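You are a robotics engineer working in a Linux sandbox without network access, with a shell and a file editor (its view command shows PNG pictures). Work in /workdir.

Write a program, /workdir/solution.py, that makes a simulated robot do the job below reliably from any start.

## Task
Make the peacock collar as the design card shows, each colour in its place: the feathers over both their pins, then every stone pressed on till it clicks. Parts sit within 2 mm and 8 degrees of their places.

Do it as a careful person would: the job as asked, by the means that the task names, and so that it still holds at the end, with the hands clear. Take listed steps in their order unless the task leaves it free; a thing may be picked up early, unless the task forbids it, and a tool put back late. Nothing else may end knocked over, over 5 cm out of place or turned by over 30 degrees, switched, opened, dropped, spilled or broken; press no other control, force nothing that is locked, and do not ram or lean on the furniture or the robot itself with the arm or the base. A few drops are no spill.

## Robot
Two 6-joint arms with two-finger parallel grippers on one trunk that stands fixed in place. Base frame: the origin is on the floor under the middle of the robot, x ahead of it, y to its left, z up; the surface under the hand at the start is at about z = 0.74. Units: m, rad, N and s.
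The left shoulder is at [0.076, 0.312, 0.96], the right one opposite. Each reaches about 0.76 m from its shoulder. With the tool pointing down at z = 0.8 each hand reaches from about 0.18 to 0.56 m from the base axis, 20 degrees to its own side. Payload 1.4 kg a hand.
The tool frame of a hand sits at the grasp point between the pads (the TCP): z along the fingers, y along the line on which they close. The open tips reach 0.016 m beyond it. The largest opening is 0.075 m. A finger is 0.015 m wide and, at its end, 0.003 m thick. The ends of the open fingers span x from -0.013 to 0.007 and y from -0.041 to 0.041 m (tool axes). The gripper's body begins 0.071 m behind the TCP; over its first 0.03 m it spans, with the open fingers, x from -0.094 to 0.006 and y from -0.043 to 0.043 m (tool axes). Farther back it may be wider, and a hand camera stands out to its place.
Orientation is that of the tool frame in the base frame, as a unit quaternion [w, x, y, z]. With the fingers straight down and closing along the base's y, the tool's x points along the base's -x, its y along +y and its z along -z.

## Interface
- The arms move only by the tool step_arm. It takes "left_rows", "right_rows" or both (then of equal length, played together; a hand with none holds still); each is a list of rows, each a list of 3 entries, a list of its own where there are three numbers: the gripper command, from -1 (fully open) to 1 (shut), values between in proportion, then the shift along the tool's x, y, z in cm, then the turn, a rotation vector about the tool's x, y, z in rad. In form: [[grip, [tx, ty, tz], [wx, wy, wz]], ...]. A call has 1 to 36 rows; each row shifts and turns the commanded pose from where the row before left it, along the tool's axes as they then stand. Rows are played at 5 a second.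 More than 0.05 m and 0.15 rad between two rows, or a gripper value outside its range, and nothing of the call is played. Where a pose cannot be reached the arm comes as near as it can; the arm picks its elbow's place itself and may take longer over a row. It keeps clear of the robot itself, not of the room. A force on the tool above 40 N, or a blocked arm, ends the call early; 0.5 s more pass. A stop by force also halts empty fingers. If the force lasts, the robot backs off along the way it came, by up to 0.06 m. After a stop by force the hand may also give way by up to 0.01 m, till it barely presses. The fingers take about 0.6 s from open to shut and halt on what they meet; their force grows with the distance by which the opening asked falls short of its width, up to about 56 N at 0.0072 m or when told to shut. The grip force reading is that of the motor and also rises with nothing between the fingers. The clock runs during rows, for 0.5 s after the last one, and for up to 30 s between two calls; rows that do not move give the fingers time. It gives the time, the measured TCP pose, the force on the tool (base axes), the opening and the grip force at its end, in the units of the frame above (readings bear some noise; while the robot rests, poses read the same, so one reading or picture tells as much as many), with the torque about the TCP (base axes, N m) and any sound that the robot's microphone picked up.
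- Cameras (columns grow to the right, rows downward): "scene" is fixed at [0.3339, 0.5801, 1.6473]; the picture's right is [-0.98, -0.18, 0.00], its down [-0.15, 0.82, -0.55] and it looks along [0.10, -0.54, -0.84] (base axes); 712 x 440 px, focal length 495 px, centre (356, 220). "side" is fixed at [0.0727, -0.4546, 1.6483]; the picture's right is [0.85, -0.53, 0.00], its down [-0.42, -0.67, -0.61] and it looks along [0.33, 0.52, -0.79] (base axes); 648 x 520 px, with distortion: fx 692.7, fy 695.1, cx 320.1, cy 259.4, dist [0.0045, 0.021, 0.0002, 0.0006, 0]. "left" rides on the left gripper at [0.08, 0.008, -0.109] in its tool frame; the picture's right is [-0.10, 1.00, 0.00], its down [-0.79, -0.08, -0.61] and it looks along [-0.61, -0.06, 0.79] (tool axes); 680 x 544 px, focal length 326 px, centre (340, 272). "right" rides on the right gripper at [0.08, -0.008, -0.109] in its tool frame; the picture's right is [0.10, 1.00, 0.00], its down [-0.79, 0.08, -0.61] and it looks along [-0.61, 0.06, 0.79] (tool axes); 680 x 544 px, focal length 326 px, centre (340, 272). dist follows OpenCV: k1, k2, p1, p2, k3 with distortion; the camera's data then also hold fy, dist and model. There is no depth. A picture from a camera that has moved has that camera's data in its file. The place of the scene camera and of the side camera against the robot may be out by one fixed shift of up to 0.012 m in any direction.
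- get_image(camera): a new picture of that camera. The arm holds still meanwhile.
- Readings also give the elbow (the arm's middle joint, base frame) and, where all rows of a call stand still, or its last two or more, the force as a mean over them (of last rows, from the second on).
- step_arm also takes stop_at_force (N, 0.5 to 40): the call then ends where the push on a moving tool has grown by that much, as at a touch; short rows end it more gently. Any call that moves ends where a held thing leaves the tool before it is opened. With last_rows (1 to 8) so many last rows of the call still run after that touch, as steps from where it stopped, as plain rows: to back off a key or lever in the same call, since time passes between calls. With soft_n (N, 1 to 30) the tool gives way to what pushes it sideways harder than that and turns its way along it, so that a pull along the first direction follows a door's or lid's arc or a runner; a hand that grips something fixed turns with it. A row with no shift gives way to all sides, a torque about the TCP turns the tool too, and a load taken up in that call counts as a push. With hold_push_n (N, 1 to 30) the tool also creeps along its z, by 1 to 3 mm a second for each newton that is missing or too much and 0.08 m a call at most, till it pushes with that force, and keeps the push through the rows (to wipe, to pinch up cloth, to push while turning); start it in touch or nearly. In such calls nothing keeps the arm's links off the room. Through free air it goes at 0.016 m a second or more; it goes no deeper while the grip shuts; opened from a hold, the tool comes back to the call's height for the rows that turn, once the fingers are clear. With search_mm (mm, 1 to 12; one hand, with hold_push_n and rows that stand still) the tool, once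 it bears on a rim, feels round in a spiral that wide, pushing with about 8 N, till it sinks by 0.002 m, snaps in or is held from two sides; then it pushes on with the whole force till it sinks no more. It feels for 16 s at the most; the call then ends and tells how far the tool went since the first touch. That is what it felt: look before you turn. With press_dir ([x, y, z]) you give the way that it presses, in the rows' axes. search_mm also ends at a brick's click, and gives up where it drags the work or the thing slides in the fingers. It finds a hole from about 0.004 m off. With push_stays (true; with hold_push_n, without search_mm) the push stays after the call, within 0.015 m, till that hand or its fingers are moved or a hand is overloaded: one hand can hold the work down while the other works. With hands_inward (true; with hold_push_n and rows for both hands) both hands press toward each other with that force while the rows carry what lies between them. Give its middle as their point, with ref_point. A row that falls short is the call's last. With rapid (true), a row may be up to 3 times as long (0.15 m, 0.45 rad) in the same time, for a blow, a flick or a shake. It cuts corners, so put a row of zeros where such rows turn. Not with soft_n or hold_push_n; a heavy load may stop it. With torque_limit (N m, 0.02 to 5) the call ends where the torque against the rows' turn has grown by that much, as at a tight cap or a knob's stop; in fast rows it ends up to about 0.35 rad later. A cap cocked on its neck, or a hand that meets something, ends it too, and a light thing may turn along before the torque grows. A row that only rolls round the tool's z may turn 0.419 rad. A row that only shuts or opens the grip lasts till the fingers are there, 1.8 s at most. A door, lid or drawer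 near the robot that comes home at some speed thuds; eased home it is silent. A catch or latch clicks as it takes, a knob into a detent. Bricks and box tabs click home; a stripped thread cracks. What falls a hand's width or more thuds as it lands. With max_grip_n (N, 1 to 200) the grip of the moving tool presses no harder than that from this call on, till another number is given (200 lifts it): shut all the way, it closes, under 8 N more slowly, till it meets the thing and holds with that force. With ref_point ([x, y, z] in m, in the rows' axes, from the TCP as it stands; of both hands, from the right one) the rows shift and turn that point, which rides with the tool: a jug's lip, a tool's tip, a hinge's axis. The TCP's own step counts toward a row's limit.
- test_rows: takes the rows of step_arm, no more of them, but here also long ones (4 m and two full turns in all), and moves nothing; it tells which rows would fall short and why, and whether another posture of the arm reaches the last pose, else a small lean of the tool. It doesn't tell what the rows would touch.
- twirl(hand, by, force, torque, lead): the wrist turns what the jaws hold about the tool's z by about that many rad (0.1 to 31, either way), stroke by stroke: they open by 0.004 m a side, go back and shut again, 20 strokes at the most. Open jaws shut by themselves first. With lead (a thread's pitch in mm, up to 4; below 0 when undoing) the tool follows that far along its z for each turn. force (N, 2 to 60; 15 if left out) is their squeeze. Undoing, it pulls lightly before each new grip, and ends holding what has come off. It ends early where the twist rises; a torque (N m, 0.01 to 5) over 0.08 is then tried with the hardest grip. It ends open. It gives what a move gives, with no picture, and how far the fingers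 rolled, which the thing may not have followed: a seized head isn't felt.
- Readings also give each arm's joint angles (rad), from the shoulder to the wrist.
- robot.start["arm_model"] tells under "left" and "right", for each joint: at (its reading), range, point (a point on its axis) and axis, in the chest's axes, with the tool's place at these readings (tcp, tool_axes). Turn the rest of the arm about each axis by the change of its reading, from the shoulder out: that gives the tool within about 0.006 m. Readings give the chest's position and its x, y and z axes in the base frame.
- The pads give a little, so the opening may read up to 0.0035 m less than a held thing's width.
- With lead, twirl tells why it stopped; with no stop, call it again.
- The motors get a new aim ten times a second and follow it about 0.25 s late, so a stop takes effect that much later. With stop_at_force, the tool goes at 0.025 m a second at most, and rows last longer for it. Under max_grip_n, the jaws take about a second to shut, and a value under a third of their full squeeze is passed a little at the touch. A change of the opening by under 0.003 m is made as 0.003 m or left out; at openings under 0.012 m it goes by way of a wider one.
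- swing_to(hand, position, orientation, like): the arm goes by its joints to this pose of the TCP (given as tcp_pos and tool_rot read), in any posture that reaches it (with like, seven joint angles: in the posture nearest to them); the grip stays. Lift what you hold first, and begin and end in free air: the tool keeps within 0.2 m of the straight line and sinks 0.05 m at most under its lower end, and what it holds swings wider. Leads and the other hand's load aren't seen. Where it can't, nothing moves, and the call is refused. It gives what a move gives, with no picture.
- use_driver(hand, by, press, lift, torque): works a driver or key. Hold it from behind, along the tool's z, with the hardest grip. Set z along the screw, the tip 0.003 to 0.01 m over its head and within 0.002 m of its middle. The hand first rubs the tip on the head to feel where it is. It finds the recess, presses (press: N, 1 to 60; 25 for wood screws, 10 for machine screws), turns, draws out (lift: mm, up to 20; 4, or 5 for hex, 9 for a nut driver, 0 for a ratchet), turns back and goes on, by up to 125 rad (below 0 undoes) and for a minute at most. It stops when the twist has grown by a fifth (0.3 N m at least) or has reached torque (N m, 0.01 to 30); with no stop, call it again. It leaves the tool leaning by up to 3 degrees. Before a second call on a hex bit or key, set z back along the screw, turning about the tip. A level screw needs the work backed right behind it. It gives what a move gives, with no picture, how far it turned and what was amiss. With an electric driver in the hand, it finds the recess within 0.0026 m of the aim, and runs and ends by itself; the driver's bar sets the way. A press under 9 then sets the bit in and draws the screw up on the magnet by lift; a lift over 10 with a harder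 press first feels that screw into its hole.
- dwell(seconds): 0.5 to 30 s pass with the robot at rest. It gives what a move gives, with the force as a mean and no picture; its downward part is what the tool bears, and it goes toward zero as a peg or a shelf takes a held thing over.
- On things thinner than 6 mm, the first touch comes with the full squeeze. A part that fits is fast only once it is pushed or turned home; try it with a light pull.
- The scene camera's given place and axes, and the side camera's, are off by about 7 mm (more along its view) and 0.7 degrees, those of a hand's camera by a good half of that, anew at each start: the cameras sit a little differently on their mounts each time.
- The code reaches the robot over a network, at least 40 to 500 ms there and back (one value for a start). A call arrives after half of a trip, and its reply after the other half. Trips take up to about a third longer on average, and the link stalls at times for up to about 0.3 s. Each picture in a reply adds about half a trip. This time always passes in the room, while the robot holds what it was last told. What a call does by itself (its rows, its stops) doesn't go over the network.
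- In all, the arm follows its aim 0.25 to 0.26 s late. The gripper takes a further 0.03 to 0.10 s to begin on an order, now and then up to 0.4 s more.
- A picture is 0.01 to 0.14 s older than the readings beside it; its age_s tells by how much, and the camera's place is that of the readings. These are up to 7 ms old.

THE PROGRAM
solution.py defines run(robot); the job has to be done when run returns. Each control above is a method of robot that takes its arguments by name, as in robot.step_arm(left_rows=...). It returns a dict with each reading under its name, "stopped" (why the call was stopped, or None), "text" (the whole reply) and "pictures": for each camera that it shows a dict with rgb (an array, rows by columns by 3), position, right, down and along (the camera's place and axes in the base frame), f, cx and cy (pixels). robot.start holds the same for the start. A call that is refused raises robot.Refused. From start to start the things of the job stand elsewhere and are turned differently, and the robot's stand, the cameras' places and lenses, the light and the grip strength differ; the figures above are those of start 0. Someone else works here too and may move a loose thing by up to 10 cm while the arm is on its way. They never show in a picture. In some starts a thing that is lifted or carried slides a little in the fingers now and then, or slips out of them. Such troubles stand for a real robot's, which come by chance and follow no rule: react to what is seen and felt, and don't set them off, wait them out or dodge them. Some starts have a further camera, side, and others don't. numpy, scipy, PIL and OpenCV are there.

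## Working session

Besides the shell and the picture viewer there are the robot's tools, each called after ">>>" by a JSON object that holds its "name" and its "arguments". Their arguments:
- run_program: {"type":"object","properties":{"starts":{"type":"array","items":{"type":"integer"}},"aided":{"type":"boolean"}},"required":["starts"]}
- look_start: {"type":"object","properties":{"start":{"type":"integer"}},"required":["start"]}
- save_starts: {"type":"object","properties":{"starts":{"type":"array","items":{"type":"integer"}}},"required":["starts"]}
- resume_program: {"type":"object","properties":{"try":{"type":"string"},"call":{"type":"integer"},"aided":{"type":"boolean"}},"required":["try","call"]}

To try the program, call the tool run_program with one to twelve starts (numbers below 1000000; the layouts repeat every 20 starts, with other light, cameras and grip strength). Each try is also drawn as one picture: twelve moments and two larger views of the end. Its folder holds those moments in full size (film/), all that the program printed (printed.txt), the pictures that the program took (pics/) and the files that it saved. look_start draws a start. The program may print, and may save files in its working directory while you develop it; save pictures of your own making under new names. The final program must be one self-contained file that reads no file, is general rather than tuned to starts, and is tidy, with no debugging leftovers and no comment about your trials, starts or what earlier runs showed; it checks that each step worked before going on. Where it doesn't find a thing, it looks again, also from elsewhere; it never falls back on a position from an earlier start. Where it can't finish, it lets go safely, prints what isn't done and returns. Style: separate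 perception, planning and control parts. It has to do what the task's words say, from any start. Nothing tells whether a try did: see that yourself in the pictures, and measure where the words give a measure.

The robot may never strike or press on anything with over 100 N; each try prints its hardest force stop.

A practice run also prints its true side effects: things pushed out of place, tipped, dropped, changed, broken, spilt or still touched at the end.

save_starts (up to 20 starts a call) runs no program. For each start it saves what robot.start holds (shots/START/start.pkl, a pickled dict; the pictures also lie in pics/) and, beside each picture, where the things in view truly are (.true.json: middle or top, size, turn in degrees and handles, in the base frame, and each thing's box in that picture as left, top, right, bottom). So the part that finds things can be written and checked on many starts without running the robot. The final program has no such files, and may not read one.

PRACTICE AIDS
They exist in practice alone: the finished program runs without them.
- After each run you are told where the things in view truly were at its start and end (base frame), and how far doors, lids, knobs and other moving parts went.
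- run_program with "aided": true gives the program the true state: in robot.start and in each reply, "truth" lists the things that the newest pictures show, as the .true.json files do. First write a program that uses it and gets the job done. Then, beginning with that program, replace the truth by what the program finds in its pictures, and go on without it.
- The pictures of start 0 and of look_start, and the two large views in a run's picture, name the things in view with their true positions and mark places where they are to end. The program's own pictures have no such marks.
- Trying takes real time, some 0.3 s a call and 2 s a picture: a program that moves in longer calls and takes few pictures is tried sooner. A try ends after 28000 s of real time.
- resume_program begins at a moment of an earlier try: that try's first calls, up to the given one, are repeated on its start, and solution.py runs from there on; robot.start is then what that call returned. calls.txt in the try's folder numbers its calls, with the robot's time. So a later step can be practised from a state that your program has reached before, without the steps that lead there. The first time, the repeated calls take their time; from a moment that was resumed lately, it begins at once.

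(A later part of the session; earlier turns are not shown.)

```bash
cd /workdir && cat src/e_control.py
```

```text
# ======================================================================================
# Control
# ======================================================================================

PRESS_FORCES = (12, 18, 24, 30, 36)  # N, the steps in which a stone is pressed


class GiveUp(Exception):
    """The job cannot go on."""


class Interrupted(Exception):
    """A move ended early: the hand met something or lost what it held."""


class Arm:
    """One arm with its gripper and camera.

    The joints trail their commands by their friction. So each joint is commanded ahead by its
    lag, and each move ends with a run-up that has all joints going a known way."""
    LAG = np.array([3.5, 16, 7.5, 13, 7, 6]) * 1e-3
    RUN_UP = np.array([12, 8, 8, 12, 18, 18]) * 1e-3
    STIFFNESS = np.array([80, 80, 80, 10, 10, 10])  # N m / rad
    UPRIGHT_JOINTS = [0, 4, 5]                       # those that a descent hardly turns

    def __init__(self, robot, hand):
        self.robot, self.hand, self.reply = robot, hand, robot.start
        self.other = None               # the other arm
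        self.side = 1 if hand == "left" else -1
        self.chain = Chain(robot.start, hand)
        self.command, self.opening = self.chain.start.copy(), FULL_OPENING
        self.aim = self.chain.tool      # the pose that the rows played so far add up to
        self.heading = np.ones(6)
        self.lags = {1: self.LAG.copy(), -1: self.LAG.copy()}
        self.landings = {1: np.zeros(6), -1: np.zeros(6)}  # how often each lag was measured
        self.clicked = False
        self.calibration = None
        self.gains = np.ones(3)         # the camera's white balance

    # ---- readings ----

    @property
    def angles(self):
        return np.array(self.reply[f"{self.hand}_joint angles"])[Chain.JOINTS]

    @property
    def width(self):
        return self.reply[f"{self.hand}_gripper_width"]

    @property
    def push(self):
        return np.linalg.norm(self.reply[f"{self.hand}_ft_force"])

    @property
    def tool(self):
        return self.calibration.tool(self.angles)

    @property
    def camera(self):
        return self.tool @ self.calibration.mount

    @property
    def is_empty(self):
        return self.width < 5 * MM

    def snapshot(self):
        return Picture(self.robot.get_image(camera=self.hand)["pictures"][self.hand], self.gains)

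    def look(self):
        picture = self.snapshot()
        picture.camera = self.camera
        picture.hidden = picture.covered(
            gripper_outlines(picture, self.calibration.mount, self.width))
        return picture

    def measure_camera(self):
        """Finds how the hand camera is mounted, from the fingers in its picture."""
        picture = Picture(self.robot.start["pictures"][self.hand])
        for _ in range(4):
            mount = measure_mount(picture, self.chain.forward(self.angles)[0], self.width)
            if mount is not None:
                self.calibration = Calibration(self.chain, mount)
                return
            self.play([self.command - (0.15, 0, 0, 0, 0, 0)] * 3)  # outward, for another background
            picture = self.snapshot()
        raise GiveUp(f"the {self.hand} camera does not show its fingers clearly")

    # ---- paths ----

    def solve(self, target, near):
        angles = self.calibration.solve(target, near)
        if angles is None:
            raise Unreachable(f"the {self.hand} hand does not reach {target[:3, 3].round(3)}")
        return angles

    def line(self, begin, target, step=0.03):
        """A joint path that takes the tool straight from the readings `begin` to a pose."""
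        frame, path = self.calibration.tool(begin), [begin]
        change = difference(target, frame)
        count = 1 + int(max(np.linalg.norm(change[:3]) / step, np.linalg.norm(change[3:]) / 0.12))
        for part in np.linspace(0, 1, count + 1)[1:]:
            path.append(self.solve(pose(frame[:3, 3] + part * change[:3],
                                        rotation(part * change[3:]) @ frame[:3, :3]), path[-1]))
        return path[1:]

    def rise(self, height, step):
        """A joint path straight up; at the edge of its reach the arm turns at the shoulder."""
        try:
            return self.line(self.angles, shifted(self.tool, height * UP), step)
        except Unreachable:
            lever = self.chain.forward(self.angles)[1][2, SHOULDER]
            return [self.angles + np.eye(6)[SHOULDER] * height / lever]

    def crossing(self, begin, target):
        """Like a line; where that would leave the arm's reach, the joints go evenly instead."""
        try:
            return self.line(begin, target)
        except Unreachable:
            end = self.solve(target, begin)
            path = np.linspace(begin, end, 2 + int(abs(end - begin).max() / 0.08))[1:]
            lowest = min(self.calibration.tool(begin)[2, 3], target[2, 3], CLEAR_Z)
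            if min(self.calibration.tool(angles)[2, 3] for angles in path) < lowest - 4 * MM:
                raise
            return list(path)

    def landing(self, target, height):
        """A joint path with a run-up, then straight down onto a pose from this far above it."""
        above = self.solve(shifted(target, height * UP), self.angles)
        path = np.array([above] + self.line(above, target, step=0.008))
        path[:, self.UPRIGHT_JOINTS] = path[-1, self.UPRIGHT_JOINTS]
        heading = np.where(path[-1] < path[0], -1, 1)
        return [path[0] - heading * (self.RUN_UP + 2e-3), path[0] - heading * self.RUN_UP, *path]

    # ---- moves ----

    def play(self, commands):
        """Plays joint commands as rows of the tool."""
        grip = float(np.clip(1 - 2 * self.opening / FULL_OPENING, -1, 1))
        rows = []
        for command in commands:
            change = difference(self.chain.forward(command)[0], self.aim)
            count = 1 + int(max(np.linalg.norm(change[:3]) / 0.044, np.linalg.norm(change[3:]) / 0.135))
            for angles in np.linspace(self.command, command, count + 1)[1:]:
                step = difference(inverse(self.aim) @ self.chain.forward(angles)[0], np.eye(4))
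                shift, turn = (100 * step[:3]).round(2), step[3:].round(3)  # as fine as rows go
                rows.append([grip, shift.tolist(), turn.tolist()])
                self.aim = self.aim @ pose(shift / 100, turn)
            self.command = command
        for first in range(0, len(rows), 36):
            self.reply = self.robot.step_arm(**{f"{self.hand}_rows": rows[first:first + 36]})
            for sound in re.findall("snap|click|pop", str(self.reply.get("heard"))):
                self.clicked = sound != "pop"
            if self.reply.get("heard"): note("  HEARD", self.reply["heard"])  # dev
            if self.reply["stopped"] or "out of reach" in self.reply["text"]:
                reason = self.reply["stopped"] or "out of reach"
                note("STOP", self.reply["stopped"], self.reply["text"][:60], self.reply["text"][-300:])  # dev
                self.synchronise(self.reply)
                self.other.synchronise(self.reply)
                raise Interrupted(reason)

    def synchronise(self, reply):
        """After a call of either arm was cut short: commands this one to where it is."""
        self.reply = reply
        self.command = self.angles
        self.aim = self.chain.forward(self.command)[0]
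        x, y, z, w = Rotation.from_matrix(self.aim[:3, :3]).as_quat().tolist()
        with contextlib.suppress(self.robot.Refused):  # then the stop itself has done so
            self.reply = self.robot.swing_to(
                hand=self.hand, position=self.aim[:3, 3].tolist(), orientation=[w, x, y, z],
                like=np.insert(self.command, 2, 0).tolist())

    def lag(self):
        return np.where(self.heading > 0, self.lags[1], -self.lags[-1])

    def follow(self, path):
        """Takes the joints' readings along this path."""
        commands, before = [], self.angles
        for angles in path:
            self.heading = np.where(abs(angles - before) > 1e-3, np.sign(angles - before), self.heading)
            commands.append(angles + self.lag())
            before = angles
        self.play(commands + commands[-1:])

    def move(self, target, clearance=0.0, height=0.012, touching=False):
        """Goes to a pose from above; on the way there the tool stays over `clearance`."""
        landing = self.landing(target, height)
        path, here, there = [self.angles], self.tool, self.calibration.tool(landing[0])
        level = max(there[2, 3], clearance)
        rise = min(level, CLEAR_Z + 0.02) - here[2, 3]
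        if rise > 3 * MM:
            path += self.rise(rise, step=0.015)
        path += self.crossing(path[-1], shifted(there, (level - there[2, 3]) * UP))
        if level > there[2, 3] + 3 * MM:
            path += self.line(path[-1], there, step=0.02)
        self.follow(path[1:-1] + landing)
        note("  move", self.hand, "dq", (self.angles - landing[-1]) * 1e3, "dx", difference(self.tool, target)[:3] * 1e3, "lag", self.lag() * 1e3, "F", round(self.push, 1))  # dev
        keep(dq=self.angles - landing[-1], q=landing[-1], lag=self.lag(), touching=touching, hand=self.hand, travel=landing[-1] - landing[2])  # dev
        if not touching:
            self.learn_lags()

    def learn_lags(self):
        trailing = self.heading * (self.command - self.angles)
        for sign, lags in self.lags.items():
            self.landings[sign] += self.heading == sign
            gain = (self.heading == sign) / np.minimum(2 + self.landings[sign], 8)
            lags += gain * np.clip(trailing - lags, -0.008, 0.008)

    def lift(self, height):
        self.follow(self.rise(height, step=0.01))

    def set_fingers(self, opening):
        """First takes the strain out of the joints, or the fingers' jolt would let them slip."""
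        self.play([self.angles])
        self.opening = opening
        self.play([self.command])

    def press(self, forces):
        """Pushes straight down, harder step by step, till something clicks."""
        angles, resting = self.angles, self.command
        lever = -self.chain.forward(angles)[1][2]
        for force in forces:
            if self.clicked or self.push > PRESS_FORCES[-1] - 2:
                break
            command = angles + force * lever / self.STIFFNESS
            self.play([(self.command + command) / 2, command, command])
            note("  press", force, self.reply[f"{self.hand}_ft_force"], (self.angles - angles) * 1e3, difference(self.tool, self.calibration.tool(angles))[:3] * 1e3)  # dev
        self.play(np.linspace(self.command, resting, 6)[1:])  # gently, lest the hand spring up

    def park(self):
        self.opening = FULL_OPENING
        self.move(pose((0.22, 0.47 * self.side, 0.95), tool_axes(0.6 * self.side, 0.1)), CLEAR_Z)
```

```bash
cd /workdir && cat src/f_job.py
```

```text
# ======================================================================================
# The job
# ======================================================================================

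FORM_SPOT = (-0.03, 0, 0)  # where in the collar's frame a stone is laid down between two grips
LANDINGS = 4        # how often a part is brought down on its stud before both are measured anew


class Scout:
    """Looks around with one arm's camera, and keeps what is known up to date."""

    def __init__(self, arm, bench):
        self.arm, self.bench = arm, bench
        self.calibration = arm.calibration

    def view(self, aim, distance, yaw=0.0, pitch=0.1):
        self.arm.move(viewpoint(self.calibration, np.asarray(aim), distance, yaw, pitch), CLEAR_Z)
        return self.arm.look()

    def seat(self, slot):
        """The slot's pose, as this arm knows it."""
        return facing(self.calibration, slot.kind, self.calibration.collar @ slot.place)

    def learn(self, picture, collar=None, parts=()):
        """Corrects the arm's calibration, and with it the picture's pose."""
        camera = self.calibration.collar @ inverse(collar.seen) if collar else picture.camera
        resting = [(kind, fit) for kind, fit in parts
                   if abs((camera @ fit.seen)[2, 3] - self.calibration.rest_height) < 4 * MM
                   and tilt_of(camera @ fit.seen) < 2 * DEG and fit.seen[2, 3] < 0.4]
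        self.calibration.learn(self.arm.angles, collar, resting)
        picture.camera = self.arm.camera

    # ---- the collar and the card ----

    def see_collar(self, picture, rough=False):
        """The collar's fit, if it is about where it was."""
        collar, seated = self.calibration.collar, self.bench.seated()
        fit = fit_collar(picture, inverse(picture.camera) @ collar, seated, rough)
        if fit is None and rough:
            fit = search_collar(picture, collar[:2, 3], (0.04, 0.04), seated)
        if fit is None:
            note("  no collar")  # dev
            return None
        change = difference(picture.camera @ fit.seen, collar)
        note("  collar", round(fit.share, 2), fit.count, rel(collar, picture.camera @ fit.seen))  # dev
        shift, turn = (40 * MM, 8 * DEG) if rough else (8 * MM, 2 * DEG)
        near = np.linalg.norm(change[:3]) < shift and np.linalg.norm(change[3:]) < turn
        return fit if near else None

    def track_collar(self, picture):
        """Learns from the collar in this picture, which may have moved; gives its fit or None."""
        fit = self.see_collar(picture) or self.see_collar(picture, rough=True)
        if fit:
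            change = difference(picture.camera @ fit.seen, self.calibration.collar)
            if np.linalg.norm(change[:2]) > 4 * MM or abs(change[5]) > DEG:
                self.calibration.restart_collar(picture.camera @ fit.seen)
            self.learn(picture, fit)
        return fit

    def find_collar(self):
        side = self.arm.side
        for x, y in ((0.43, 0), (0.36, 0.06 * side), (0.5, 0), (0.43, -0.08 * side)):
            picture = self.view((x, y, COLLAR_Z), 0.33, -0.2 * side)
            fit = search_collar(picture, (0.45, 0), (0.2, 0.22), self.bench.seated())
            if fit:
                self.calibration.restart_collar(picture.camera @ fit.seen)
                self.learn(picture, fit)
                felt = picture.board_colour(fit.seen)
                if felt is not None:
                    self.arm.gains = self.arm.gains * balance(felt, FELT_GREY)
                note("found collar", self.arm.hand, fit.share, fit.count, rel(np.eye(4), self.calibration.collar), self.arm.gains * 100)  # dev
                return
        raise GiveUp("the collar is not to be found")

    def calibrate(self):
        """Looks at the collar from several sides."""
        self.find_collar()
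        side = self.arm.side
        for aim, distance, yaw, pitch in (((-0.03, 0, 0), 0.25, 0, 0.45),
                                          ((-0.02, 0.04 * side, 0), 0.21, -1.1 * side, 0.1),
                                          ((-0.05, 0, 0), 0.2, 0.1 * side, 0.1)):
            with contextlib.suppress(Unreachable):
                picture = self.view(apply(self.calibration.collar, aim), distance, yaw, pitch)
                if fit := self.see_collar(picture, rough=True):
                    self.learn(picture, fit)
                else:
                    self.find_collar()

    def read_card(self):
        x, y = self.calibration.collar[:2, 3]
        side = self.arm.side
        for ahead, aside, height, pitch in ((-0.05, 0.05, 1.03, 0.9), (-0.09, 0, 1.03, 0.95),
                                            (-0.05, 0.1, 1.07, 0.8), (-0.12, -0.03, 1.0, 1.05)):
            with contextlib.suppress(Unreachable):
                self.arm.move(pose((x + ahead, y + aside * side, height),
                                   tool_axes(-2.5 * aside * side, pitch)), CLEAR_Z)
                design = read_design(self.arm.look())
                note("card", design and [str(k) for k in design])  # dev
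                if design:
                    return design
        raise GiveUp("the design card cannot be read")

    # ---- loose parts ----

    def is_seated(self, picture, kind, where):
        """Whether this is one of the parts that are already on the collar."""
        seats = [self.seat(slot)[:3, 3] for slot in self.bench.slots
                 if (slot.filled or slot.fastened)
                 and (slot.kind.name, slot.kind.colour) == (kind.name, kind.colour)]
        return any(np.linalg.norm(at_height(picture.camera, where, seat[2])[:3, 3] - seat) < 10 * MM
                   for seat in seats)

    def stone_height(self, part):
        """A stone's size in a picture tells its height less well than what it must lie on."""
        seen, rest = part.pose[2, 3], self.calibration.rest_height
        if is_on_form(part.pose, self.calibration.collar):
            return self.calibration.collar[2, 3]
        return seen if part.kind in self.bench.strayed and abs(seen - rest) > 3.5 * MM else rest

    def note_parts(self, picture, middle, half_size, collar=None):
        """Brings the stock up to date with what lies in this part of the table."""
        camera = self.calibration.collar @ inverse(collar.seen) if collar else picture.camera
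        picture.camera = camera
        found = [(kind, fit) for kind, fit in find_parts(picture, middle[:2], half_size)
                 if not self.is_seated(picture, kind, camera @ fit.seen)]
        self.learn(picture, collar, found)
        parts = [Part(kind, picture.camera @ fit.seen) for kind, fit in found]
        for part, (_, fit) in zip(parts, found): note("   ", part.kind, round(fit.share, 2), fit.count, rel(np.eye(4), part.pose))  # dev
        for part in parts:
            if not part.kind.is_feather:
                part.pose = at_height(picture.camera, part.pose, self.stone_height(part))
        self.bench.update(parts)
        return parts

    def survey(self, aim, distance=0.3):
        with contextlib.suppress(Unreachable):
            picture = self.view((*aim[:2], REST_Z), distance, pitch=0.15)
            self.note_parts(picture, aim, (0.2, 0.2), self.see_collar(picture, rough=True))

    def survey_side(self):
        for ahead in (0, -0.09):
            self.survey(apply(self.calibration.collar, (ahead, 0.26 * self.arm.side, 0)))

    def search(self, slots):
        """Looks over this arm's half of the table till a part for one of these slots shows."""
        for y, x in itertools.product((0.04, 0.2, 0.36, 0.5), (0.32, 0.48)):
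            self.survey((x, y * self.arm.side), 0.26)
            if match(slots, self.bench.stock, self.calibration.collar):
                return True
        return False

    # ---- parts on the collar ----

    def sits(self, picture, collar, slot):
        """Whether the picture, with this fit of the collar, shows the slot's part in its place."""
        seat = collar.seen @ slot.place
        mask, spread = None, lying_spread(2 * MM)
        if slot.kind.is_feather:
            mask = picture.covered(outline(picture, kind, collar.seen @ place)
                                   for kind, place in self.bench.seated() if not kind.is_feather)
            spread = lying_spread(3 * MM, 5 * DEG)
        fit = fit_part(picture, slot.kind, seat, spread, NARROW_REACHES, mask)
        note("  sits?", slot, fit and (round(fit.share, 2), fit.count, rel(seat, fit.seen)))  # dev
        if fit is None or not has_colours(picture, slot.kind, fit.seen, mask):
            return False
        off = inverse(seat) @ fit.seen
        if not slot.kind.is_feather:
            return np.linalg.norm(at_height(inverse(seat), off, 0.6 * MM)[:2, 3]) < 2 * MM
        holes = np.array([(0, 0, 0), (HOLE_SPACING, 0, 0)])
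        return np.all(abs(apply(off, holes) - holes) < (2 * MM, 2 * MM, 3 * MM))

    def missing(self, slots):
        """Those of these slots whose parts are not seen in place, from several sides."""
        self.arm.opening = FULL_OPENING
        for turn, distance in ((0, 0.24), (-0.5, 0.2), (0.4, 0.2), (0, 0.18)):
            if not slots:
                break
            aim = np.mean([self.seat(slot)[:3, 3] for slot in slots], 0)
            with contextlib.suppress(Unreachable):
                picture = self.view(aim, distance, turn * self.arm.side)
                if collar := self.track_collar(picture):
                    slots = [slot for slot in slots if not self.sits(picture, collar, slot)]
                else:
                    self.find_collar()
        return slots


class Setter:
    """Takes parts with one arm and sets them on the collar."""

    def __init__(self, scout):
        self.scout, self.arm, self.bench = scout, scout.arm, scout.bench
        self.calibration = scout.calibration
        self.held = None        # the part in the hand, with the pose that it was taken from
        self.gripped = self.in_hand = None  # its pose in the tool frame, at first and now

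    def grasp_for(self, part, slot):
        """Upright at first; later tries lean more, for other views of the part and the collar."""
        frames = part.pose, self.calibration.collar @ slot.place
        return plan_grasp(self.calibration, part.kind, frames, 0.1 + 0.15 * (slot.tries // 2 % 3))

    # ---- taking a part ----

    def approach(self, part, grasp):
        """Brings the open hand over the part; gives it as seen from there, or None."""
        position = part.pose[:3, 3]
        frame = facing(self.calibration, part.kind, part.pose)
        self.arm.move(shifted(frame @ grasp, 0.03 * UP), CLEAR_Z)
        picture = self.arm.look()
        self.bench.forget(position)
        for other in self.scout.note_parts(picture, position, (0.12, 0.12)):
            if np.linalg.norm(other.pose[:2, 3] - position[:2]) < 12 * MM:
                return other if other.kind == part.kind else None
        fit = fit_lying(picture, part.kind, part.pose, MM)  # in the hand's shadow colours fade
        return Part(part.kind, picture.camera @ fit.seen) if fit and fit.share > 0.9 else None

    def straddle(self, part, grasp):
        """Brings the fingers down on both sides of the part; gives whether they are there."""
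        arm, kind = self.arm, part.kind
        expected = part.pose = facing(self.calibration, kind, part.pose)
        tolerance = np.array((3.5, 4, 1.3) if kind.is_feather else (2, 3, 0.9)) * MM
        for attempt in range(6):
            arm.move(part.pose @ grasp, height=0.018, touching=attempt > 0)
            picture = arm.look()
            fit = fit_lying(picture, kind, expected, 0.7 * MM)
            if fit is None:
                note("  part gone")  # dev
                return False
            seen = picture.camera @ fit.seen
            miss = (inverse(seen) @ arm.tool - grasp)[:3, 3]
            note("  before grip", round(fit.share, 2), fit.count, miss * 1e3, rel(expected, seen))  # dev
            part.pose = seen
            if np.all(abs(miss) < tolerance * max(1, attempt / 3)):
                return True
        return False

    def pick(self, part, slot):
        """Takes the part; gives whether that worked."""
        arm, kind = self.arm, part.kind
        arm.opening = kind.width + 18 * MM
        part = self.approach(part, self.grasp_for(part, slot))
        grasp = self.grasp_for(part, slot) if part else None
        if grasp is None or not self.straddle(part, grasp):
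            arm.lift(0.03)
            return False
        self.bench.forget(part.pose[:3, 3])
        self.held = part
        arm.set_fingers(0)
        self.in_hand = pose((inverse(arm.tool) @ part.pose)[:3, 3] * (1, 0, 1), grasp[:3, :3].T)
        self.gripped = self.in_hand
        note("  width", arm.width, arm.reply[f"{arm.hand}_gripper_force"], rel(inverse(grasp), self.in_hand), "pitch", round(tilt_of(grasp @ np.diag([1, -1, -1, 1])), 2), "elbow", arm.angles[ELBOW])  # dev
        if abs(arm.width + MM - kind.width) > 4 * MM:
            self.let_go()
            return False
        arm.lift(0.028)
        return True

    def let_go(self):
        self.arm.set_fingers(self.held.kind.width + 8 * MM)
        self.held = None
        self.arm.lift(0.028)

    def put_down(self):
        """Lays the held part down, to be taken anew: a feather where it came from, a stone on the
        form, where it settles upright. One that has clicked would lift the collar, and is let go."""
        if self.held is None:
            return
        if not (self.arm.is_empty or self.arm.clicked):
            kind, spot = self.held.kind, self.held.pose
            if not kind.is_feather:
                spot = facing(self.calibration, kind, self.calibration.collar @ pose(FORM_SPOT))
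            pitch = np.pi - tilt_of(self.gripped)
            grasp = plan_grasp(self.calibration, kind, [spot], pitch)
            if grasp is None:
                spot, grasp = self.held.pose, inverse(self.gripped)
            self.bench.update([Part(kind, spot)])
            with contextlib.suppress(Interrupted):
                self.arm.move(shifted(spot @ grasp, -MM * UP), CLEAR_Z, touching=True)
        self.let_go()

    # ---- putting it on ----

    def look_past(self):
        """Measures the held part anew, as it may have slid; gives the picture with it masked."""
        if self.arm.is_empty:
            raise Interrupted("the hand is empty")
        picture, kind, mount = self.arm.look(), self.held.kind, self.calibration.mount
        guess = self.in_hand if kind.is_feather else self.gripped
        if fit := fit_held(picture, kind, inverse(mount) @ guess):
            self.in_hand = mount @ fit.seen
        picture.hidden = picture.covered([outline(picture, kind, inverse(mount) @ self.in_hand)], 3)
        return picture

    def hover(self, slot):
        """Brings the held part over its stud and measures both there."""
        for _ in range(2):
            frame = shifted(self.scout.seat(slot), (slot.stud + 7 * MM) * UP)
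            target = frame @ inverse(self.in_hand)
            self.arm.move(target, CARRY_Z + target[2, 3] - frame[2, 3])
            if self.scout.track_collar(self.look_past()):
                return
            self.scout.find_collar()
        raise Interrupted("the collar is not clear to see")

    def land(self, slot, lead):
        """Lowers the held part onto its seat, aiming off by `lead`. Gives how it then lies
        against the seat; None if the collar is not seen."""
        seat = self.scout.seat(slot)
        self.arm.move(seat @ pose((*lead, -1.5 * MM)) @ inverse(self.in_hand),
                      height=slot.stud + 8 * MM, touching=True)
        fit = self.scout.see_collar(self.look_past())
        if fit is None:
            return None
        tool = self.calibration.collar @ inverse(self.calibration.mount @ fit.seen)
        return inverse(seat) @ tool @ self.in_hand

    def thread(self, slot, gap):
        """Puts the held part over its stud, down to this gap; gives whether that worked. The
        joints stick and slip, so a part that misses is just lifted and lowered again."""
        self.hover(slot)
        lead = np.zeros(2)
        for landing in range(1, LANDINGS + 1):
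            off = self.land(slot, lead)
            if self.arm.clicked or off is None:
                return self.arm.clicked
            note("  PART-SLOT", rel(np.eye(4), off), "lead", lead * 1e3)  # dev
            keep(off=off, kind=str(slot.kind), slot=slot.name)  # dev
            ends = apply(off, [(0, 0, 0), (HOLE_SPACING * slot.kind.is_feather, 0, 0)])
            if ends[:, 2].max() < gap and np.linalg.norm(ends[0, :2]) < 5 * MM:
                return True
            lead -= off[:2, 3] / (landing + 1)
        return False

    def place(self, slot):
        """Lays a feather on its slot, or presses a stone on; gives whether that worked."""
        is_feather = slot.kind.is_feather
        gaps = (3.2, 3.2, 3.2, 3.2) if is_feather else (2.3, 2.7, 3.1)
        threaded = any(self.thread(slot, gap * MM) for gap in gaps)
        if threaded and not is_feather:
            self.arm.press(PRESS_FORCES[:2 + slot.tries])
        if self.arm.clicked or threaded and is_feather:
            self.let_go()
            return True
        self.put_down()
        return False

    def transfer(self, part, slot):
        """One try at filling a slot with this part."""
        arm = self.arm
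        slot.tries += 1
        note("==", arm.hand, slot, "try", slot.tries, "from", part.pose[:3, 3] * 1e3)  # dev
        arm.clicked, spot = False, None
        try:
            slot.filled = self.pick(part, slot) and self.place(slot)
        except (Interrupted, Unreachable) as trouble:
            note("INTERRUPTED", trouble)  # dev
            arm.look()  # dev
            slot.filled, spot = arm.clicked, arm.tool[:3, 3]
            self.put_down()
        slot.fastened |= arm.clicked
        if not slot.filled:
            self.bench.strayed.add(part.kind)
        if spot is not None:
            self.scout.survey(spot, 0.22)
        note("   ->", slot.filled)  # dev


class Job:
    """The order of the work. One arm works at a time; the other one is parked."""

    def __init__(self, robot):
        self.robot, self.bench = robot, Bench()
        self.setters, self.setter = [], None

    def use(self, setter):
        if self.setter not in (None, setter):
            self.setter.arm.park()
        self.setter = setter
        return setter.scout

    def prepare(self):
        arms = [Arm(self.robot, hand) for hand in HANDS]
        for arm, other in zip(arms, arms[::-1]):
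            arm.other = other
            arm.measure_camera()
            self.setters.append(Setter(Scout(arm, self.bench)))
        self.setter = self.setters[0]
        for setter in self.setters[::-1]:
            scout = self.use(setter)
            scout.calibrate()
            self.bench.slots = self.bench.slots or slots_of(scout.read_card())
            scout.survey_side()

    def next_move(self, slots):
        """The setter, part and slot to go on with: first the form is cleared, then each arm's own
        side."""
        collar = self.setter.calibration.collar
        moves = [(setter, part, slot) for slot, part in match(slots, self.bench.stock, collar)
                 for setter in self.setters]

        def rank(move):
            setter, part, slot = move
            on_form = is_on_form(part.pose, collar)
            where = collar @ slot.place if on_form else part.pose
            across = (where[1, 3] - collar[1, 3]) * setter.arm.side < 0
            return not on_form, across, setter is not self.setter

        moves.sort(key=rank)
        return next((move for move in moves if move[0].grasp_for(*move[1:]) is not None), None)

    def fill(self, name):
        while slots := self.bench.waiting(name):
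            move = self.next_move(slots)
            for setter in sorted(self.setters, key=lambda setter: setter is not self.setter):
                if move is None and self.use(setter).search(slots):
                    move = self.next_move(slots)
            if move is None:
                raise GiveUp(f"no {slots[0].kind} is to be found within reach")
            setter, part, slot = move
            if slot.tries == SLOT_TRIES:
                raise GiveUp(f"the {slot} does not go on")
            self.use(setter)
            setter.transfer(part, slot)

    def assemble(self):
        self.prepare()
        for name in ("feather", "stone"):
            while self.bench.waiting(name):
                self.fill(name)
                note("== inspect")  # dev
                for slot in self.setter.scout.missing([s for s in self.bench.slots if s.filled]):
                    slot.filled = False

    def finish(self):
        """Lets go, clears the hands and tells what is left undone."""
        if self.setter:
            for step in (self.setter.put_down, self.setter.arm.park):
                with contextlib.suppress(Unreachable, Interrupted, self.robot.Refused):
                    step()
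        undone = [str(slot) for slot in self.bench.slots if not slot.filled]
        if undone or not self.bench.slots:
            print("Not done:", ", ".join(undone) or "the whole collar")
        else:
            print("The collar is finished.")


def run(robot):
    job = Job(robot)
    try:
        job.assemble()
    except (GiveUp, Unreachable, Interrupted, robot.Refused) as trouble:
        print(f"Stopped: {trouble}.")
    job.finish()
```

```bash
cd /workdir && sed -n 210,296p src/b_see.py; cat tmp/x32.py; cat tmp/ed.py; cat tmp/dev.py; cat tmp/n.sh; ls runs | tail -20; diff -r src tmp/src_v4 | head -80
```

```text
def finger_edges(width, side):
    """A finger's inner and outer contour as the hand camera sees them, from the tip on."""
    return (np.c_[FINGER_EDGE[:, 0], np.full(len(FINGER_EDGE), side * width / 2), FINGER_EDGE[:, 1]],
            np.c_[np.full(len(FINGER_BACK), FINGER_FRONT), side * (width / 2 + FINGER_BACK[:, 0]),
                  FINGER_BACK[:, 1]])


def gripper_outlines(picture, mount, width):
    """What the gripper hides of the picture; `mount` is the camera in the tool frame."""
    shapes = [np.array([(7, -300, -57), (7, 300, -57), (7, 300, -130), (7, -300, -130)]) * MM]
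    for side in (-1, 1):
        inner, outer = finger_edges(width, side)
        shapes.append(np.r_[inner[::-1], [(FINGER_FRONT, side * width / 2, FINGER_END)], outer])
    return [picture.project(apply(inverse(mount), shape)) for shape in shapes]


def measure_mount(picture, tool, width):
    """The camera's true pose in the tool frame, from the fingers' contours; None if unclear."""
    given = inverse(tool) @ picture.camera
    points, outward, along = [], [], []
    for side in (-1, 1):
        inner, outer = finger_edges(width, side)
        corner = np.array([FINGER_FRONT, side * width / 2, FINGER_END])
        lines = [(np.r_[[corner], inner[:-1]], (0, -side, 0)), (outer[:-1], (0, side, 0)),
                 ((corner, outer[0]), (1, 0, 0))]
        for line, out in lines:
            for (a, b), part in itertools.product(zip(line, line[1:]), (0.2, 0.4, 0.6, 0.8)):
                points.append(a + part * (b - a) - given[:3, 3])
                outward.append(out)
                along.append(unit(b - a))
    marks = [Marks(np.array(points), np.array(outward), np.array(along), "dark")]
    fit = fit_shape(picture, pose(turn=given[:3, :3].T), lambda _eye: marks,
                    np.r_[[4 * MM] * 3, [0.3 * DEG] * 3], (16, 14, 12, 10, 8, 6, 5, 4, 3, 2, 2))
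    return pose(given[:3, 3]) @ inverse(fit.seen) if fit.share > 0.85 else None


# ---- feathers and stones ---------------------------------------------------------------

@dataclass(frozen=True)
class Kind:
    name: str               # "feather" or "stone"
    colour: str
    large: bool = False

    @property
    def is_feather(self):
        return self.name == "feather"

    @property
    def width(self):
        return 2 * (FEATHER_EDGES[self.large][:, 1].max() if self.is_feather else STONE_RADIUS)

    def __str__(self):
        return f"{'large ' * self.large}{self.colour} {self.name}"


def body_points(kind):
    """Points whose convex hull is the part."""
    if kind.is_feather:
        edge = np.c_[FEATHER_EDGES[kind.large], np.zeros(len(FEATHER_EDGES[kind.large]))]
        edge = np.r_[edge, edge * (1, -1, 1)]
        return np.r_[edge, edge + FEATHER_HEIGHT * UP]
    ring = spokes(np.arange(16) * np.pi / 8) * STONE_RADIUS
    return np.r_[ring, ring + BEZEL_HEIGHT * UP, 0.5 * ring + STONE_HEIGHT * UP]


def outline(picture, kind, seen):
    return cv2.convexHull(np.float32(picture.project(apply(seen, body_points(kind)))))[:, 0]


def feather_marks(kind):
    angles = np.arange(8, 353, 6) * DEG
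    middle, along, across = EYE_OVALS[kind.large]
    oval = spokes(angles) * (along, across, 0) + (middle, 0, FEATHER_HEIGHT)
    out = unit(spokes(angles) * (across, along, 0))
    x = np.r_[np.arange(14, 30.5, 1), 38, 39, 40] * MM
    quill = np.c_[x, 0 * x, 0 * x + FEATHER_HEIGHT]
    hole = np.r_[np.arange(25, 160, 22), np.arange(-25, -160, -22)] * DEG
    return [Marks(oval, out, np.cross(UP, out), "red", line=True, sigma=0.2),
            Marks(quill, 0 * quill + (0, 1, 0), 0 * quill + (1, 0, 0), "red", line=True, sigma=0.2),
            ring_marks(HOLE_RADIUS, FEATHER_HEIGHT, hole, "dark", middle=(HOLE_SPACING, 0, 0),
                       sigma=0.4)]


def stone_marks(colour, eye):
    facing = np.arctan2(eye[1], eye[0])
    across = spokes(facing + np.pi / 2)


import random
DROP={'on':False,'p':0.4}
class _Dropper:
    """practice: opens the fingers at some moment of a carry"""
    def __init__(s,r): s._r=r;s.start=r.start;s.Refused=r.Refused
    def __getattr__(s,n): return getattr(s._r,n)
    def step_arm(s,**k):
        if not DROP['on']: return s._r.step_arm(**k)
        DROP['on']=False
        (key,rows),=k.items();rows=[list(r) for r in rows]
        at=DROP['rng'].randrange(0,max(1,len(rows)-4))
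        rows=rows[:at+2]
        for r in rows[at:]: r[0]=DROP['open']
        rows+=[[DROP['open'],[0,0,0],[0,0,0]]]*2
        s._r.step_arm(**{key:rows})
        r=dict(s._r.step_arm(**{key:[[1,[0,0,0],[0,0,0]]]}));r['stopped']=f'dropped at row {at} of {len(k[key])}';return r
class Job(Job):
    def __init__(self,robot):
        super().__init__(_Dropper(robot))
        DROP['rng']=random.Random(int(abs(robot.start['left_tcp_pos'][0])*1e4)+int(robot.start['pictures']['left']['rgb'].sum()%1000))
        hover=Setter.hover;done=set()
        def h2(s,slot):
            if slot not in done:
                done.add(slot)
                if DROP['rng'].random()<DROP['p']: DROP['on']=True;DROP['open']=1-2*(slot.kind.width+0.012)/FULL_OPENING
            hover(s,slot)
        Setter.hover=h2
    def fill(self,name):
        while True:
            try: return super().fill(name)
            except GiveUp as e:
                note('GIVEUP',e);print('GIVEUP',e)
                w=self.bench.waiting(name)
                w=[s for s in w if s.tries==SLOT_TRIES] or w
                self.bench.slots=[s for s in self.bench.slots if s not in w and not (name=='feather' and s.name in [x.name for x in w])]
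def sub(f,a,b):
    f='/workdir/src/'+[x for x in __import__('os').listdir('/workdir/src') if x.startswith(f)][0]
    s=open(f).read(); assert s.count(a)==1,(f,s.count(a),a); open(f,'w').write(s.replace(a,b))


# ---- dev ----
import pickle as _pickle, time as _time, traceback as _tb
np.set_printoptions(suppress=True, linewidth=200, precision=1)
_LOG = []
_F = None
def note(*a):
    global _F
    if _F is None: _F = open('notes.txt', 'w')
    print('[%d]' % len(_LOG), *a, file=_F, flush=True)
def keep(**k): _LOG[-1].setdefault('keep', {}).update(k)
class _Proxy:
    def __init__(s, r): s._r = r; s.start = r.start; s.Refused = r.Refused
    def __getattr__(s, n):
        f = getattr(s._r, n)
        def call(**k):
            r = f(**k); _LOG.append(dict(name=n, args=k, r={a: b for a, b in r.items() if a != 'pictures'}))
            if r.get('pictures'): _LOG[-1]['pic'] = {c: {a: b for a, b in p.items() if a != 'rgb'} for c, p in r['pictures'].items()}
            return r
        return call
_run = run
def run(robot):
    _pickle.dump(robot.start, open('start.pkl', 'wb'))
    try: _run(_Proxy(robot))
    except Exception: note(_tb.format_exc()); print(_tb.format_exc()[-600:])
    finally: _pickle.dump(_LOG, open('log.pkl', 'wb'))
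def rel(a, b):
    d = difference(inverse(a) @ b, np.eye(4)); return np.r_[d[:3] / MM, d[3:] / DEG]
#!/bin/bash
# n.sh run start from to [nomove]
f=/workdir/runs/$1_start$2/notes.txt
awk -F'[][]' -v a=${3:-0} -v b=${4:-99999} '{if ($0 ~ /^\[[0-9]+\]/) n=$2} n>=a && n<=b' $f | sed 's/array(//g; s/np.float64//g' | { if [ -n "$5" ]; then grep -v '  move '; else cat; fi; } | cut -c1-190
021_start52
021_start55
022_start47
022_start49
022_start50
022_start51
022_start53
022_start54
022_start56
022_start63
022_start68
022_start72
022_start75
022_start83
023_start0
023_start1
023_start2
023_start26
023_start4
023_start5
diff -r src/a_base.py tmp/src_v4/a_base.py
13c13
< from dataclasses import dataclass, field, replace
---
> from dataclasses import dataclass, replace
diff -r src/b_see.py tmp/src_v4/b_see.py
8c8
<     "orange": (4, 31, 0.69), "green": (70, 138, 0.25), "teal": (138, 205, 0.25),
---
>     "orange": (4, 29, 0.62), "green": (70, 138, 0.25), "teal": (138, 205, 0.25),
86c86
< def colour_masks(rgb, chroma=10, strictness=1.0):
---
> def colour_masks(rgb, chroma=10):
90c90
<     return {name: lit & (hue >= low) & (hue < high) & (saturation > strictness * least)
---
>     return {name: lit & (hue >= low) & (hue < high) & (saturation > least)
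94,96c94,97
< def colour_name(rgb, strictness=1.0):
<     masks = {} if rgb is None else colour_masks(rgb[None], 3, strictness)
<     return next((name for name, mask in masks.items() if mask[0]), None)
---
> def colour_name(rgb):
>     if rgb is None:
>         return None
>     return next((name for name, mask in colour_masks(rgb[None], 3).items() if mask[0]), None)
307c308
<     if np.hypot(eye[0], eye[1]) > 0.5 * eye[2]:  # from nearly above, its foot does not show
---
>     if np.hypot(eye[0], eye[1]) > 0.35 * eye[2]:
547,550d547
< 
<     def colour(point):
<         return colour_name(picture.colour_at(pixels(spot + point)), strictness=0.8)
< 
554c551,552
<     design = [Kind("feather", colour(88 * MM * out), large=bool(size > 1.22 * np.median(sizes)))
---
>     design = [Kind("feather", colour_name(picture.colour_at(pixels(spot + 88 * MM * out))),
>                    large=bool(size > 1.22 * np.median(sizes)))
557c555
<     design += [Kind("stone", colour(stud))
---
>     design += [Kind("stone", colour_name(picture.colour_at(pixels(spot + stud))))
diff -r src/d_plan.py tmp/src_v4/d_plan.py
41,43c41,42
<     slots: list = field(default_factory=list)
<     stock: list = field(default_factory=list)
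<     strayed: set = field(default_factory=set)  # the kinds of which one may be off its rest
---
>     slots: list
>     stock: list
diff -r src/f_job.py tmp/src_v4/f_job.py
115,121d114
<     def stone_height(self, part):
<         """A stone's size in a picture tells its height less well than what it must lie on."""
<         seen, rest = part.pose[2, 3], self.calibration.rest_height
<         if is_on_form(part.pose, self.calibration.collar):
<             return self.calibration.collar[2, 3]
<         return seen if part.kind in self.bench.strayed and abs(seen - rest) > 3.5 * MM else rest
< 
131,133c124,128
<         for part in parts:
<             if not part.kind.is_feather:
<                 part.pose = at_height(picture.camera, part.pose, self.stone_height(part))
---
>         for part in parts:  # a stone's size tells its distance less well than what it lies on
>             on_form = is_on_form(part.pose, self.calibration.collar)
>             height = self.calibration.collar[2, 3] if on_form else self.calibration.rest_height
>             if not part.kind.is_feather and (on_form or abs(part.pose[2, 3] - height) < 3.5 * MM):
>                 part.pose = at_height(picture.camera, part.pose, height)
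354c349
<         arm.clicked, spot = False, None
---
>         arm.clicked = False
362,365d356
<         slot.fastened |= arm.clicked
<         if not slot.filled:
<             self.bench.strayed.add(part.kind)
```

```bash
cd /workdir && cp -r src tmp/src_v5 && for s in 0 1 2 4 5 26; do echo "#### $s"; grep "GIVEUP\|try [3-9]\|Trace" runs/023_start$s/notes.txt | sed 's/array(//g' | cut -c1-130; done
```

```text
#### 0
[216] == right purple feather on ray 9 try 3 from [ 514.3 -211.6  754. ]
[238] == right purple feather on ray 9 try 4 from [ 515.4 -212.4  753.3]
[262] == right purple feather on ray 9 try 5 from [ 515.4 -212.2  753.3]
[284] == right purple feather on ray 9 try 6 from [ 517.5 -212.   752.9]
[306] == right purple feather on ray 9 try 7 from [ 517.5 -213.4  753.2]
[328] == right purple feather on ray 9 try 8 from [ 518.4 -213.1  753.1]
[350] GIVEUP the purple feather on ray 9 does not go on
[383] GIVEUP no teal feather is to be found within reach
[464] == left orange stone on ray 3 try 3 from [397.4 214.7 748.7]
[471] == left orange stone on ray 3 try 4 from [396.5 214.9 748.4]
[515] == right orange stone on ray 3 try 5 from [ 364.9 -308.   753.2]
[647] GIVEUP no teal stone is to be found within reach
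#### 1
[408] == left green stone on ray 5 try 3 from [419.2 212.8 743. ]
[423] == left green stone on ray 5 try 4 from [418.5 213.  742.5]
[438] == left green stone on ray 5 try 5 from [420.7 212.6 743. ]
[453] == left green stone on ray 5 try 6 from [422.  213.7 743. ]
[468] == left green stone on ray 5 try 7 from [419.8 213.3 742.3]
[483] == left green stone on ray 5 try 8 from [418.8 213.5 742.5]
[498] GIVEUP the green stone on ray 5 does not go on
[627] == right orange stone on ray 7 try 3 from [ 405.8 -154.6  745.5]
[644] == right orange stone on ray 7 try 4 from [ 405.8 -154.6  746.3]
[649] == right orange stone on ray 7 try 5 from [ 408.1 -155.8  743.8]
[654] == right orange stone on ray 7 try 6 from [ 406.9 -155.2  745.1]
[659] == right orange stone on ray 7 try 7 from [ 405.9 -154.7  746.6]
[674] == right orange stone on ray 7 try 8 from [ 409.8 -157.4  737.8]
[691] GIVEUP the orange stone on ray 7 does not go on
#### 2
[112] == left green feather on ray 2 try 3 from [532.6 202.9 753.6]
[163] == left green feather on ray 2 try 4 from [532.1 203.1 754. ]
[214] == left green feather on ray 2 try 5 from [532.8 203.4 754.1]
[265] == left green feather on ray 2 try 6 from [534.1 203.6 754.5]
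[316] == left green feather on ray 2 try 7 from [533.8 203.4 754.1]
[367] == left green feather on ray 2 try 8 from [534.6 202.7 754.3]
[418] GIVEUP the green feather on ray 2 does not go on
[480] == left green feather on ray 6 try 3 from [449.7  96.1 755.8]
[495] == left green feather on ray 6 try 4 from [449.7  96.6 755.3]
[510] == left green feather on ray 6 try 5 from [449.7  95.2 755.3]
[525] == left green feather on ray 6 try 6 from [449.9  96.1 755.8]
[540] == left green feather on ray 6 try 7 from [450.7  96.1 755.8]
[555] == left green feather on ray 6 try 8 from [450.4  96.2 755.5]
[570] GIVEUP the green feather on ray 6 does not go on
[665] == left purple feather on ray 1 try 3 from [480.7  86.2 758.2]
[673] GIVEUP no purple feather is to be found within reach
[810] == right teal stone on the band's right stud try 3 from [451.  -21.2 758.5]
[836] == right teal stone on the band's right stud try 4 from [453.  -21.3 758.4]
[860] == right teal stone on the band's right stud try 5 from [450.9 -22.  758.4]
[1035] == right teal stone on the band's right stud try 6 from [449.  -21.9 759.1]
[1114] GIVEUP no green stone is to be found within reach
#### 4
[218] GIVEUP no green feather is to be found within reach
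[340] == left teal stone on the band's left stud try 3 from [290.1 277.7 746.2]
[348] == left teal stone on the band's left stud try 4 from [290.4 278.  746. ]
[356] == left teal stone on the band's left stud try 5 from [290.7 278.1 746.4]
[364] == left teal stone on the band's left stud try 6 from [290.4 278.  746.2]
[505] == right orange stone on ray 7 try 3 from [ 249.9 -364.9  746.3]
#### 5
[157] == right teal feather on ray 7 try 3 from [ 394.6 -227.4  743.3]
[172] == right teal feather on ray 7 try 4 from [ 394.1 -228.7  743.2]
[204] == right teal feather on ray 7 try 5 from [ 394.8 -228.   744.7]
[219] == right teal feather on ray 7 try 6 from [ 394.4 -227.5  743.8]
[234] == right teal feather on ray 7 try 7 from [ 392.  -230.2  743.2]
[249] == right teal feather on ray 7 try 8 from [ 392.4 -229.   743.1]
[264] GIVEUP the teal feather on ray 7 does not go on
[419] == right teal stone on the band's right stud try 3 from [ 301.3 -308.8  746.1]
[434] == right teal stone on the band's right stud try 4 from [ 300.  -308.3  746. ]
[442] == right teal stone on the band's right stud try 5 from [ 299.8 -307.6  747.5]
[450] == right teal stone on the band's right stud try 6 from [ 299.9 -307.7  747.7]
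[465] == right teal stone on the band's right stud try 7 from [ 295.2 -307.7  745.6]
[480] == right teal stone on the band's right stud try 8 from [ 291.2 -307.2  745.9]
[488] GIVEUP the teal stone on the band's right stud does not go on
[652] GIVEUP no orange stone is to be found within reach
#### 26
[267] == right orange stone on ray 9 try 3 from [ 387.5 -173.5  737.1]
[282] == right orange stone on ray 9 try 4 from [ 389.  -173.   736.9]
[297] == right orange stone on ray 9 try 5 from [ 389.  -173.2  735.8]
[312] == right orange stone on ray 9 try 6 from [ 387.4 -171.9  736.6]
[327] == right orange stone on ray 9 try 7 from [ 388.1 -173.8  736.5]
[342] == right orange stone on ray 9 try 8 from [ 387.3 -173.8  737. ]
[357] GIVEUP the orange stone on ray 9 does not go on
[549] GIVEUP no blue stone is to be found within reach
```

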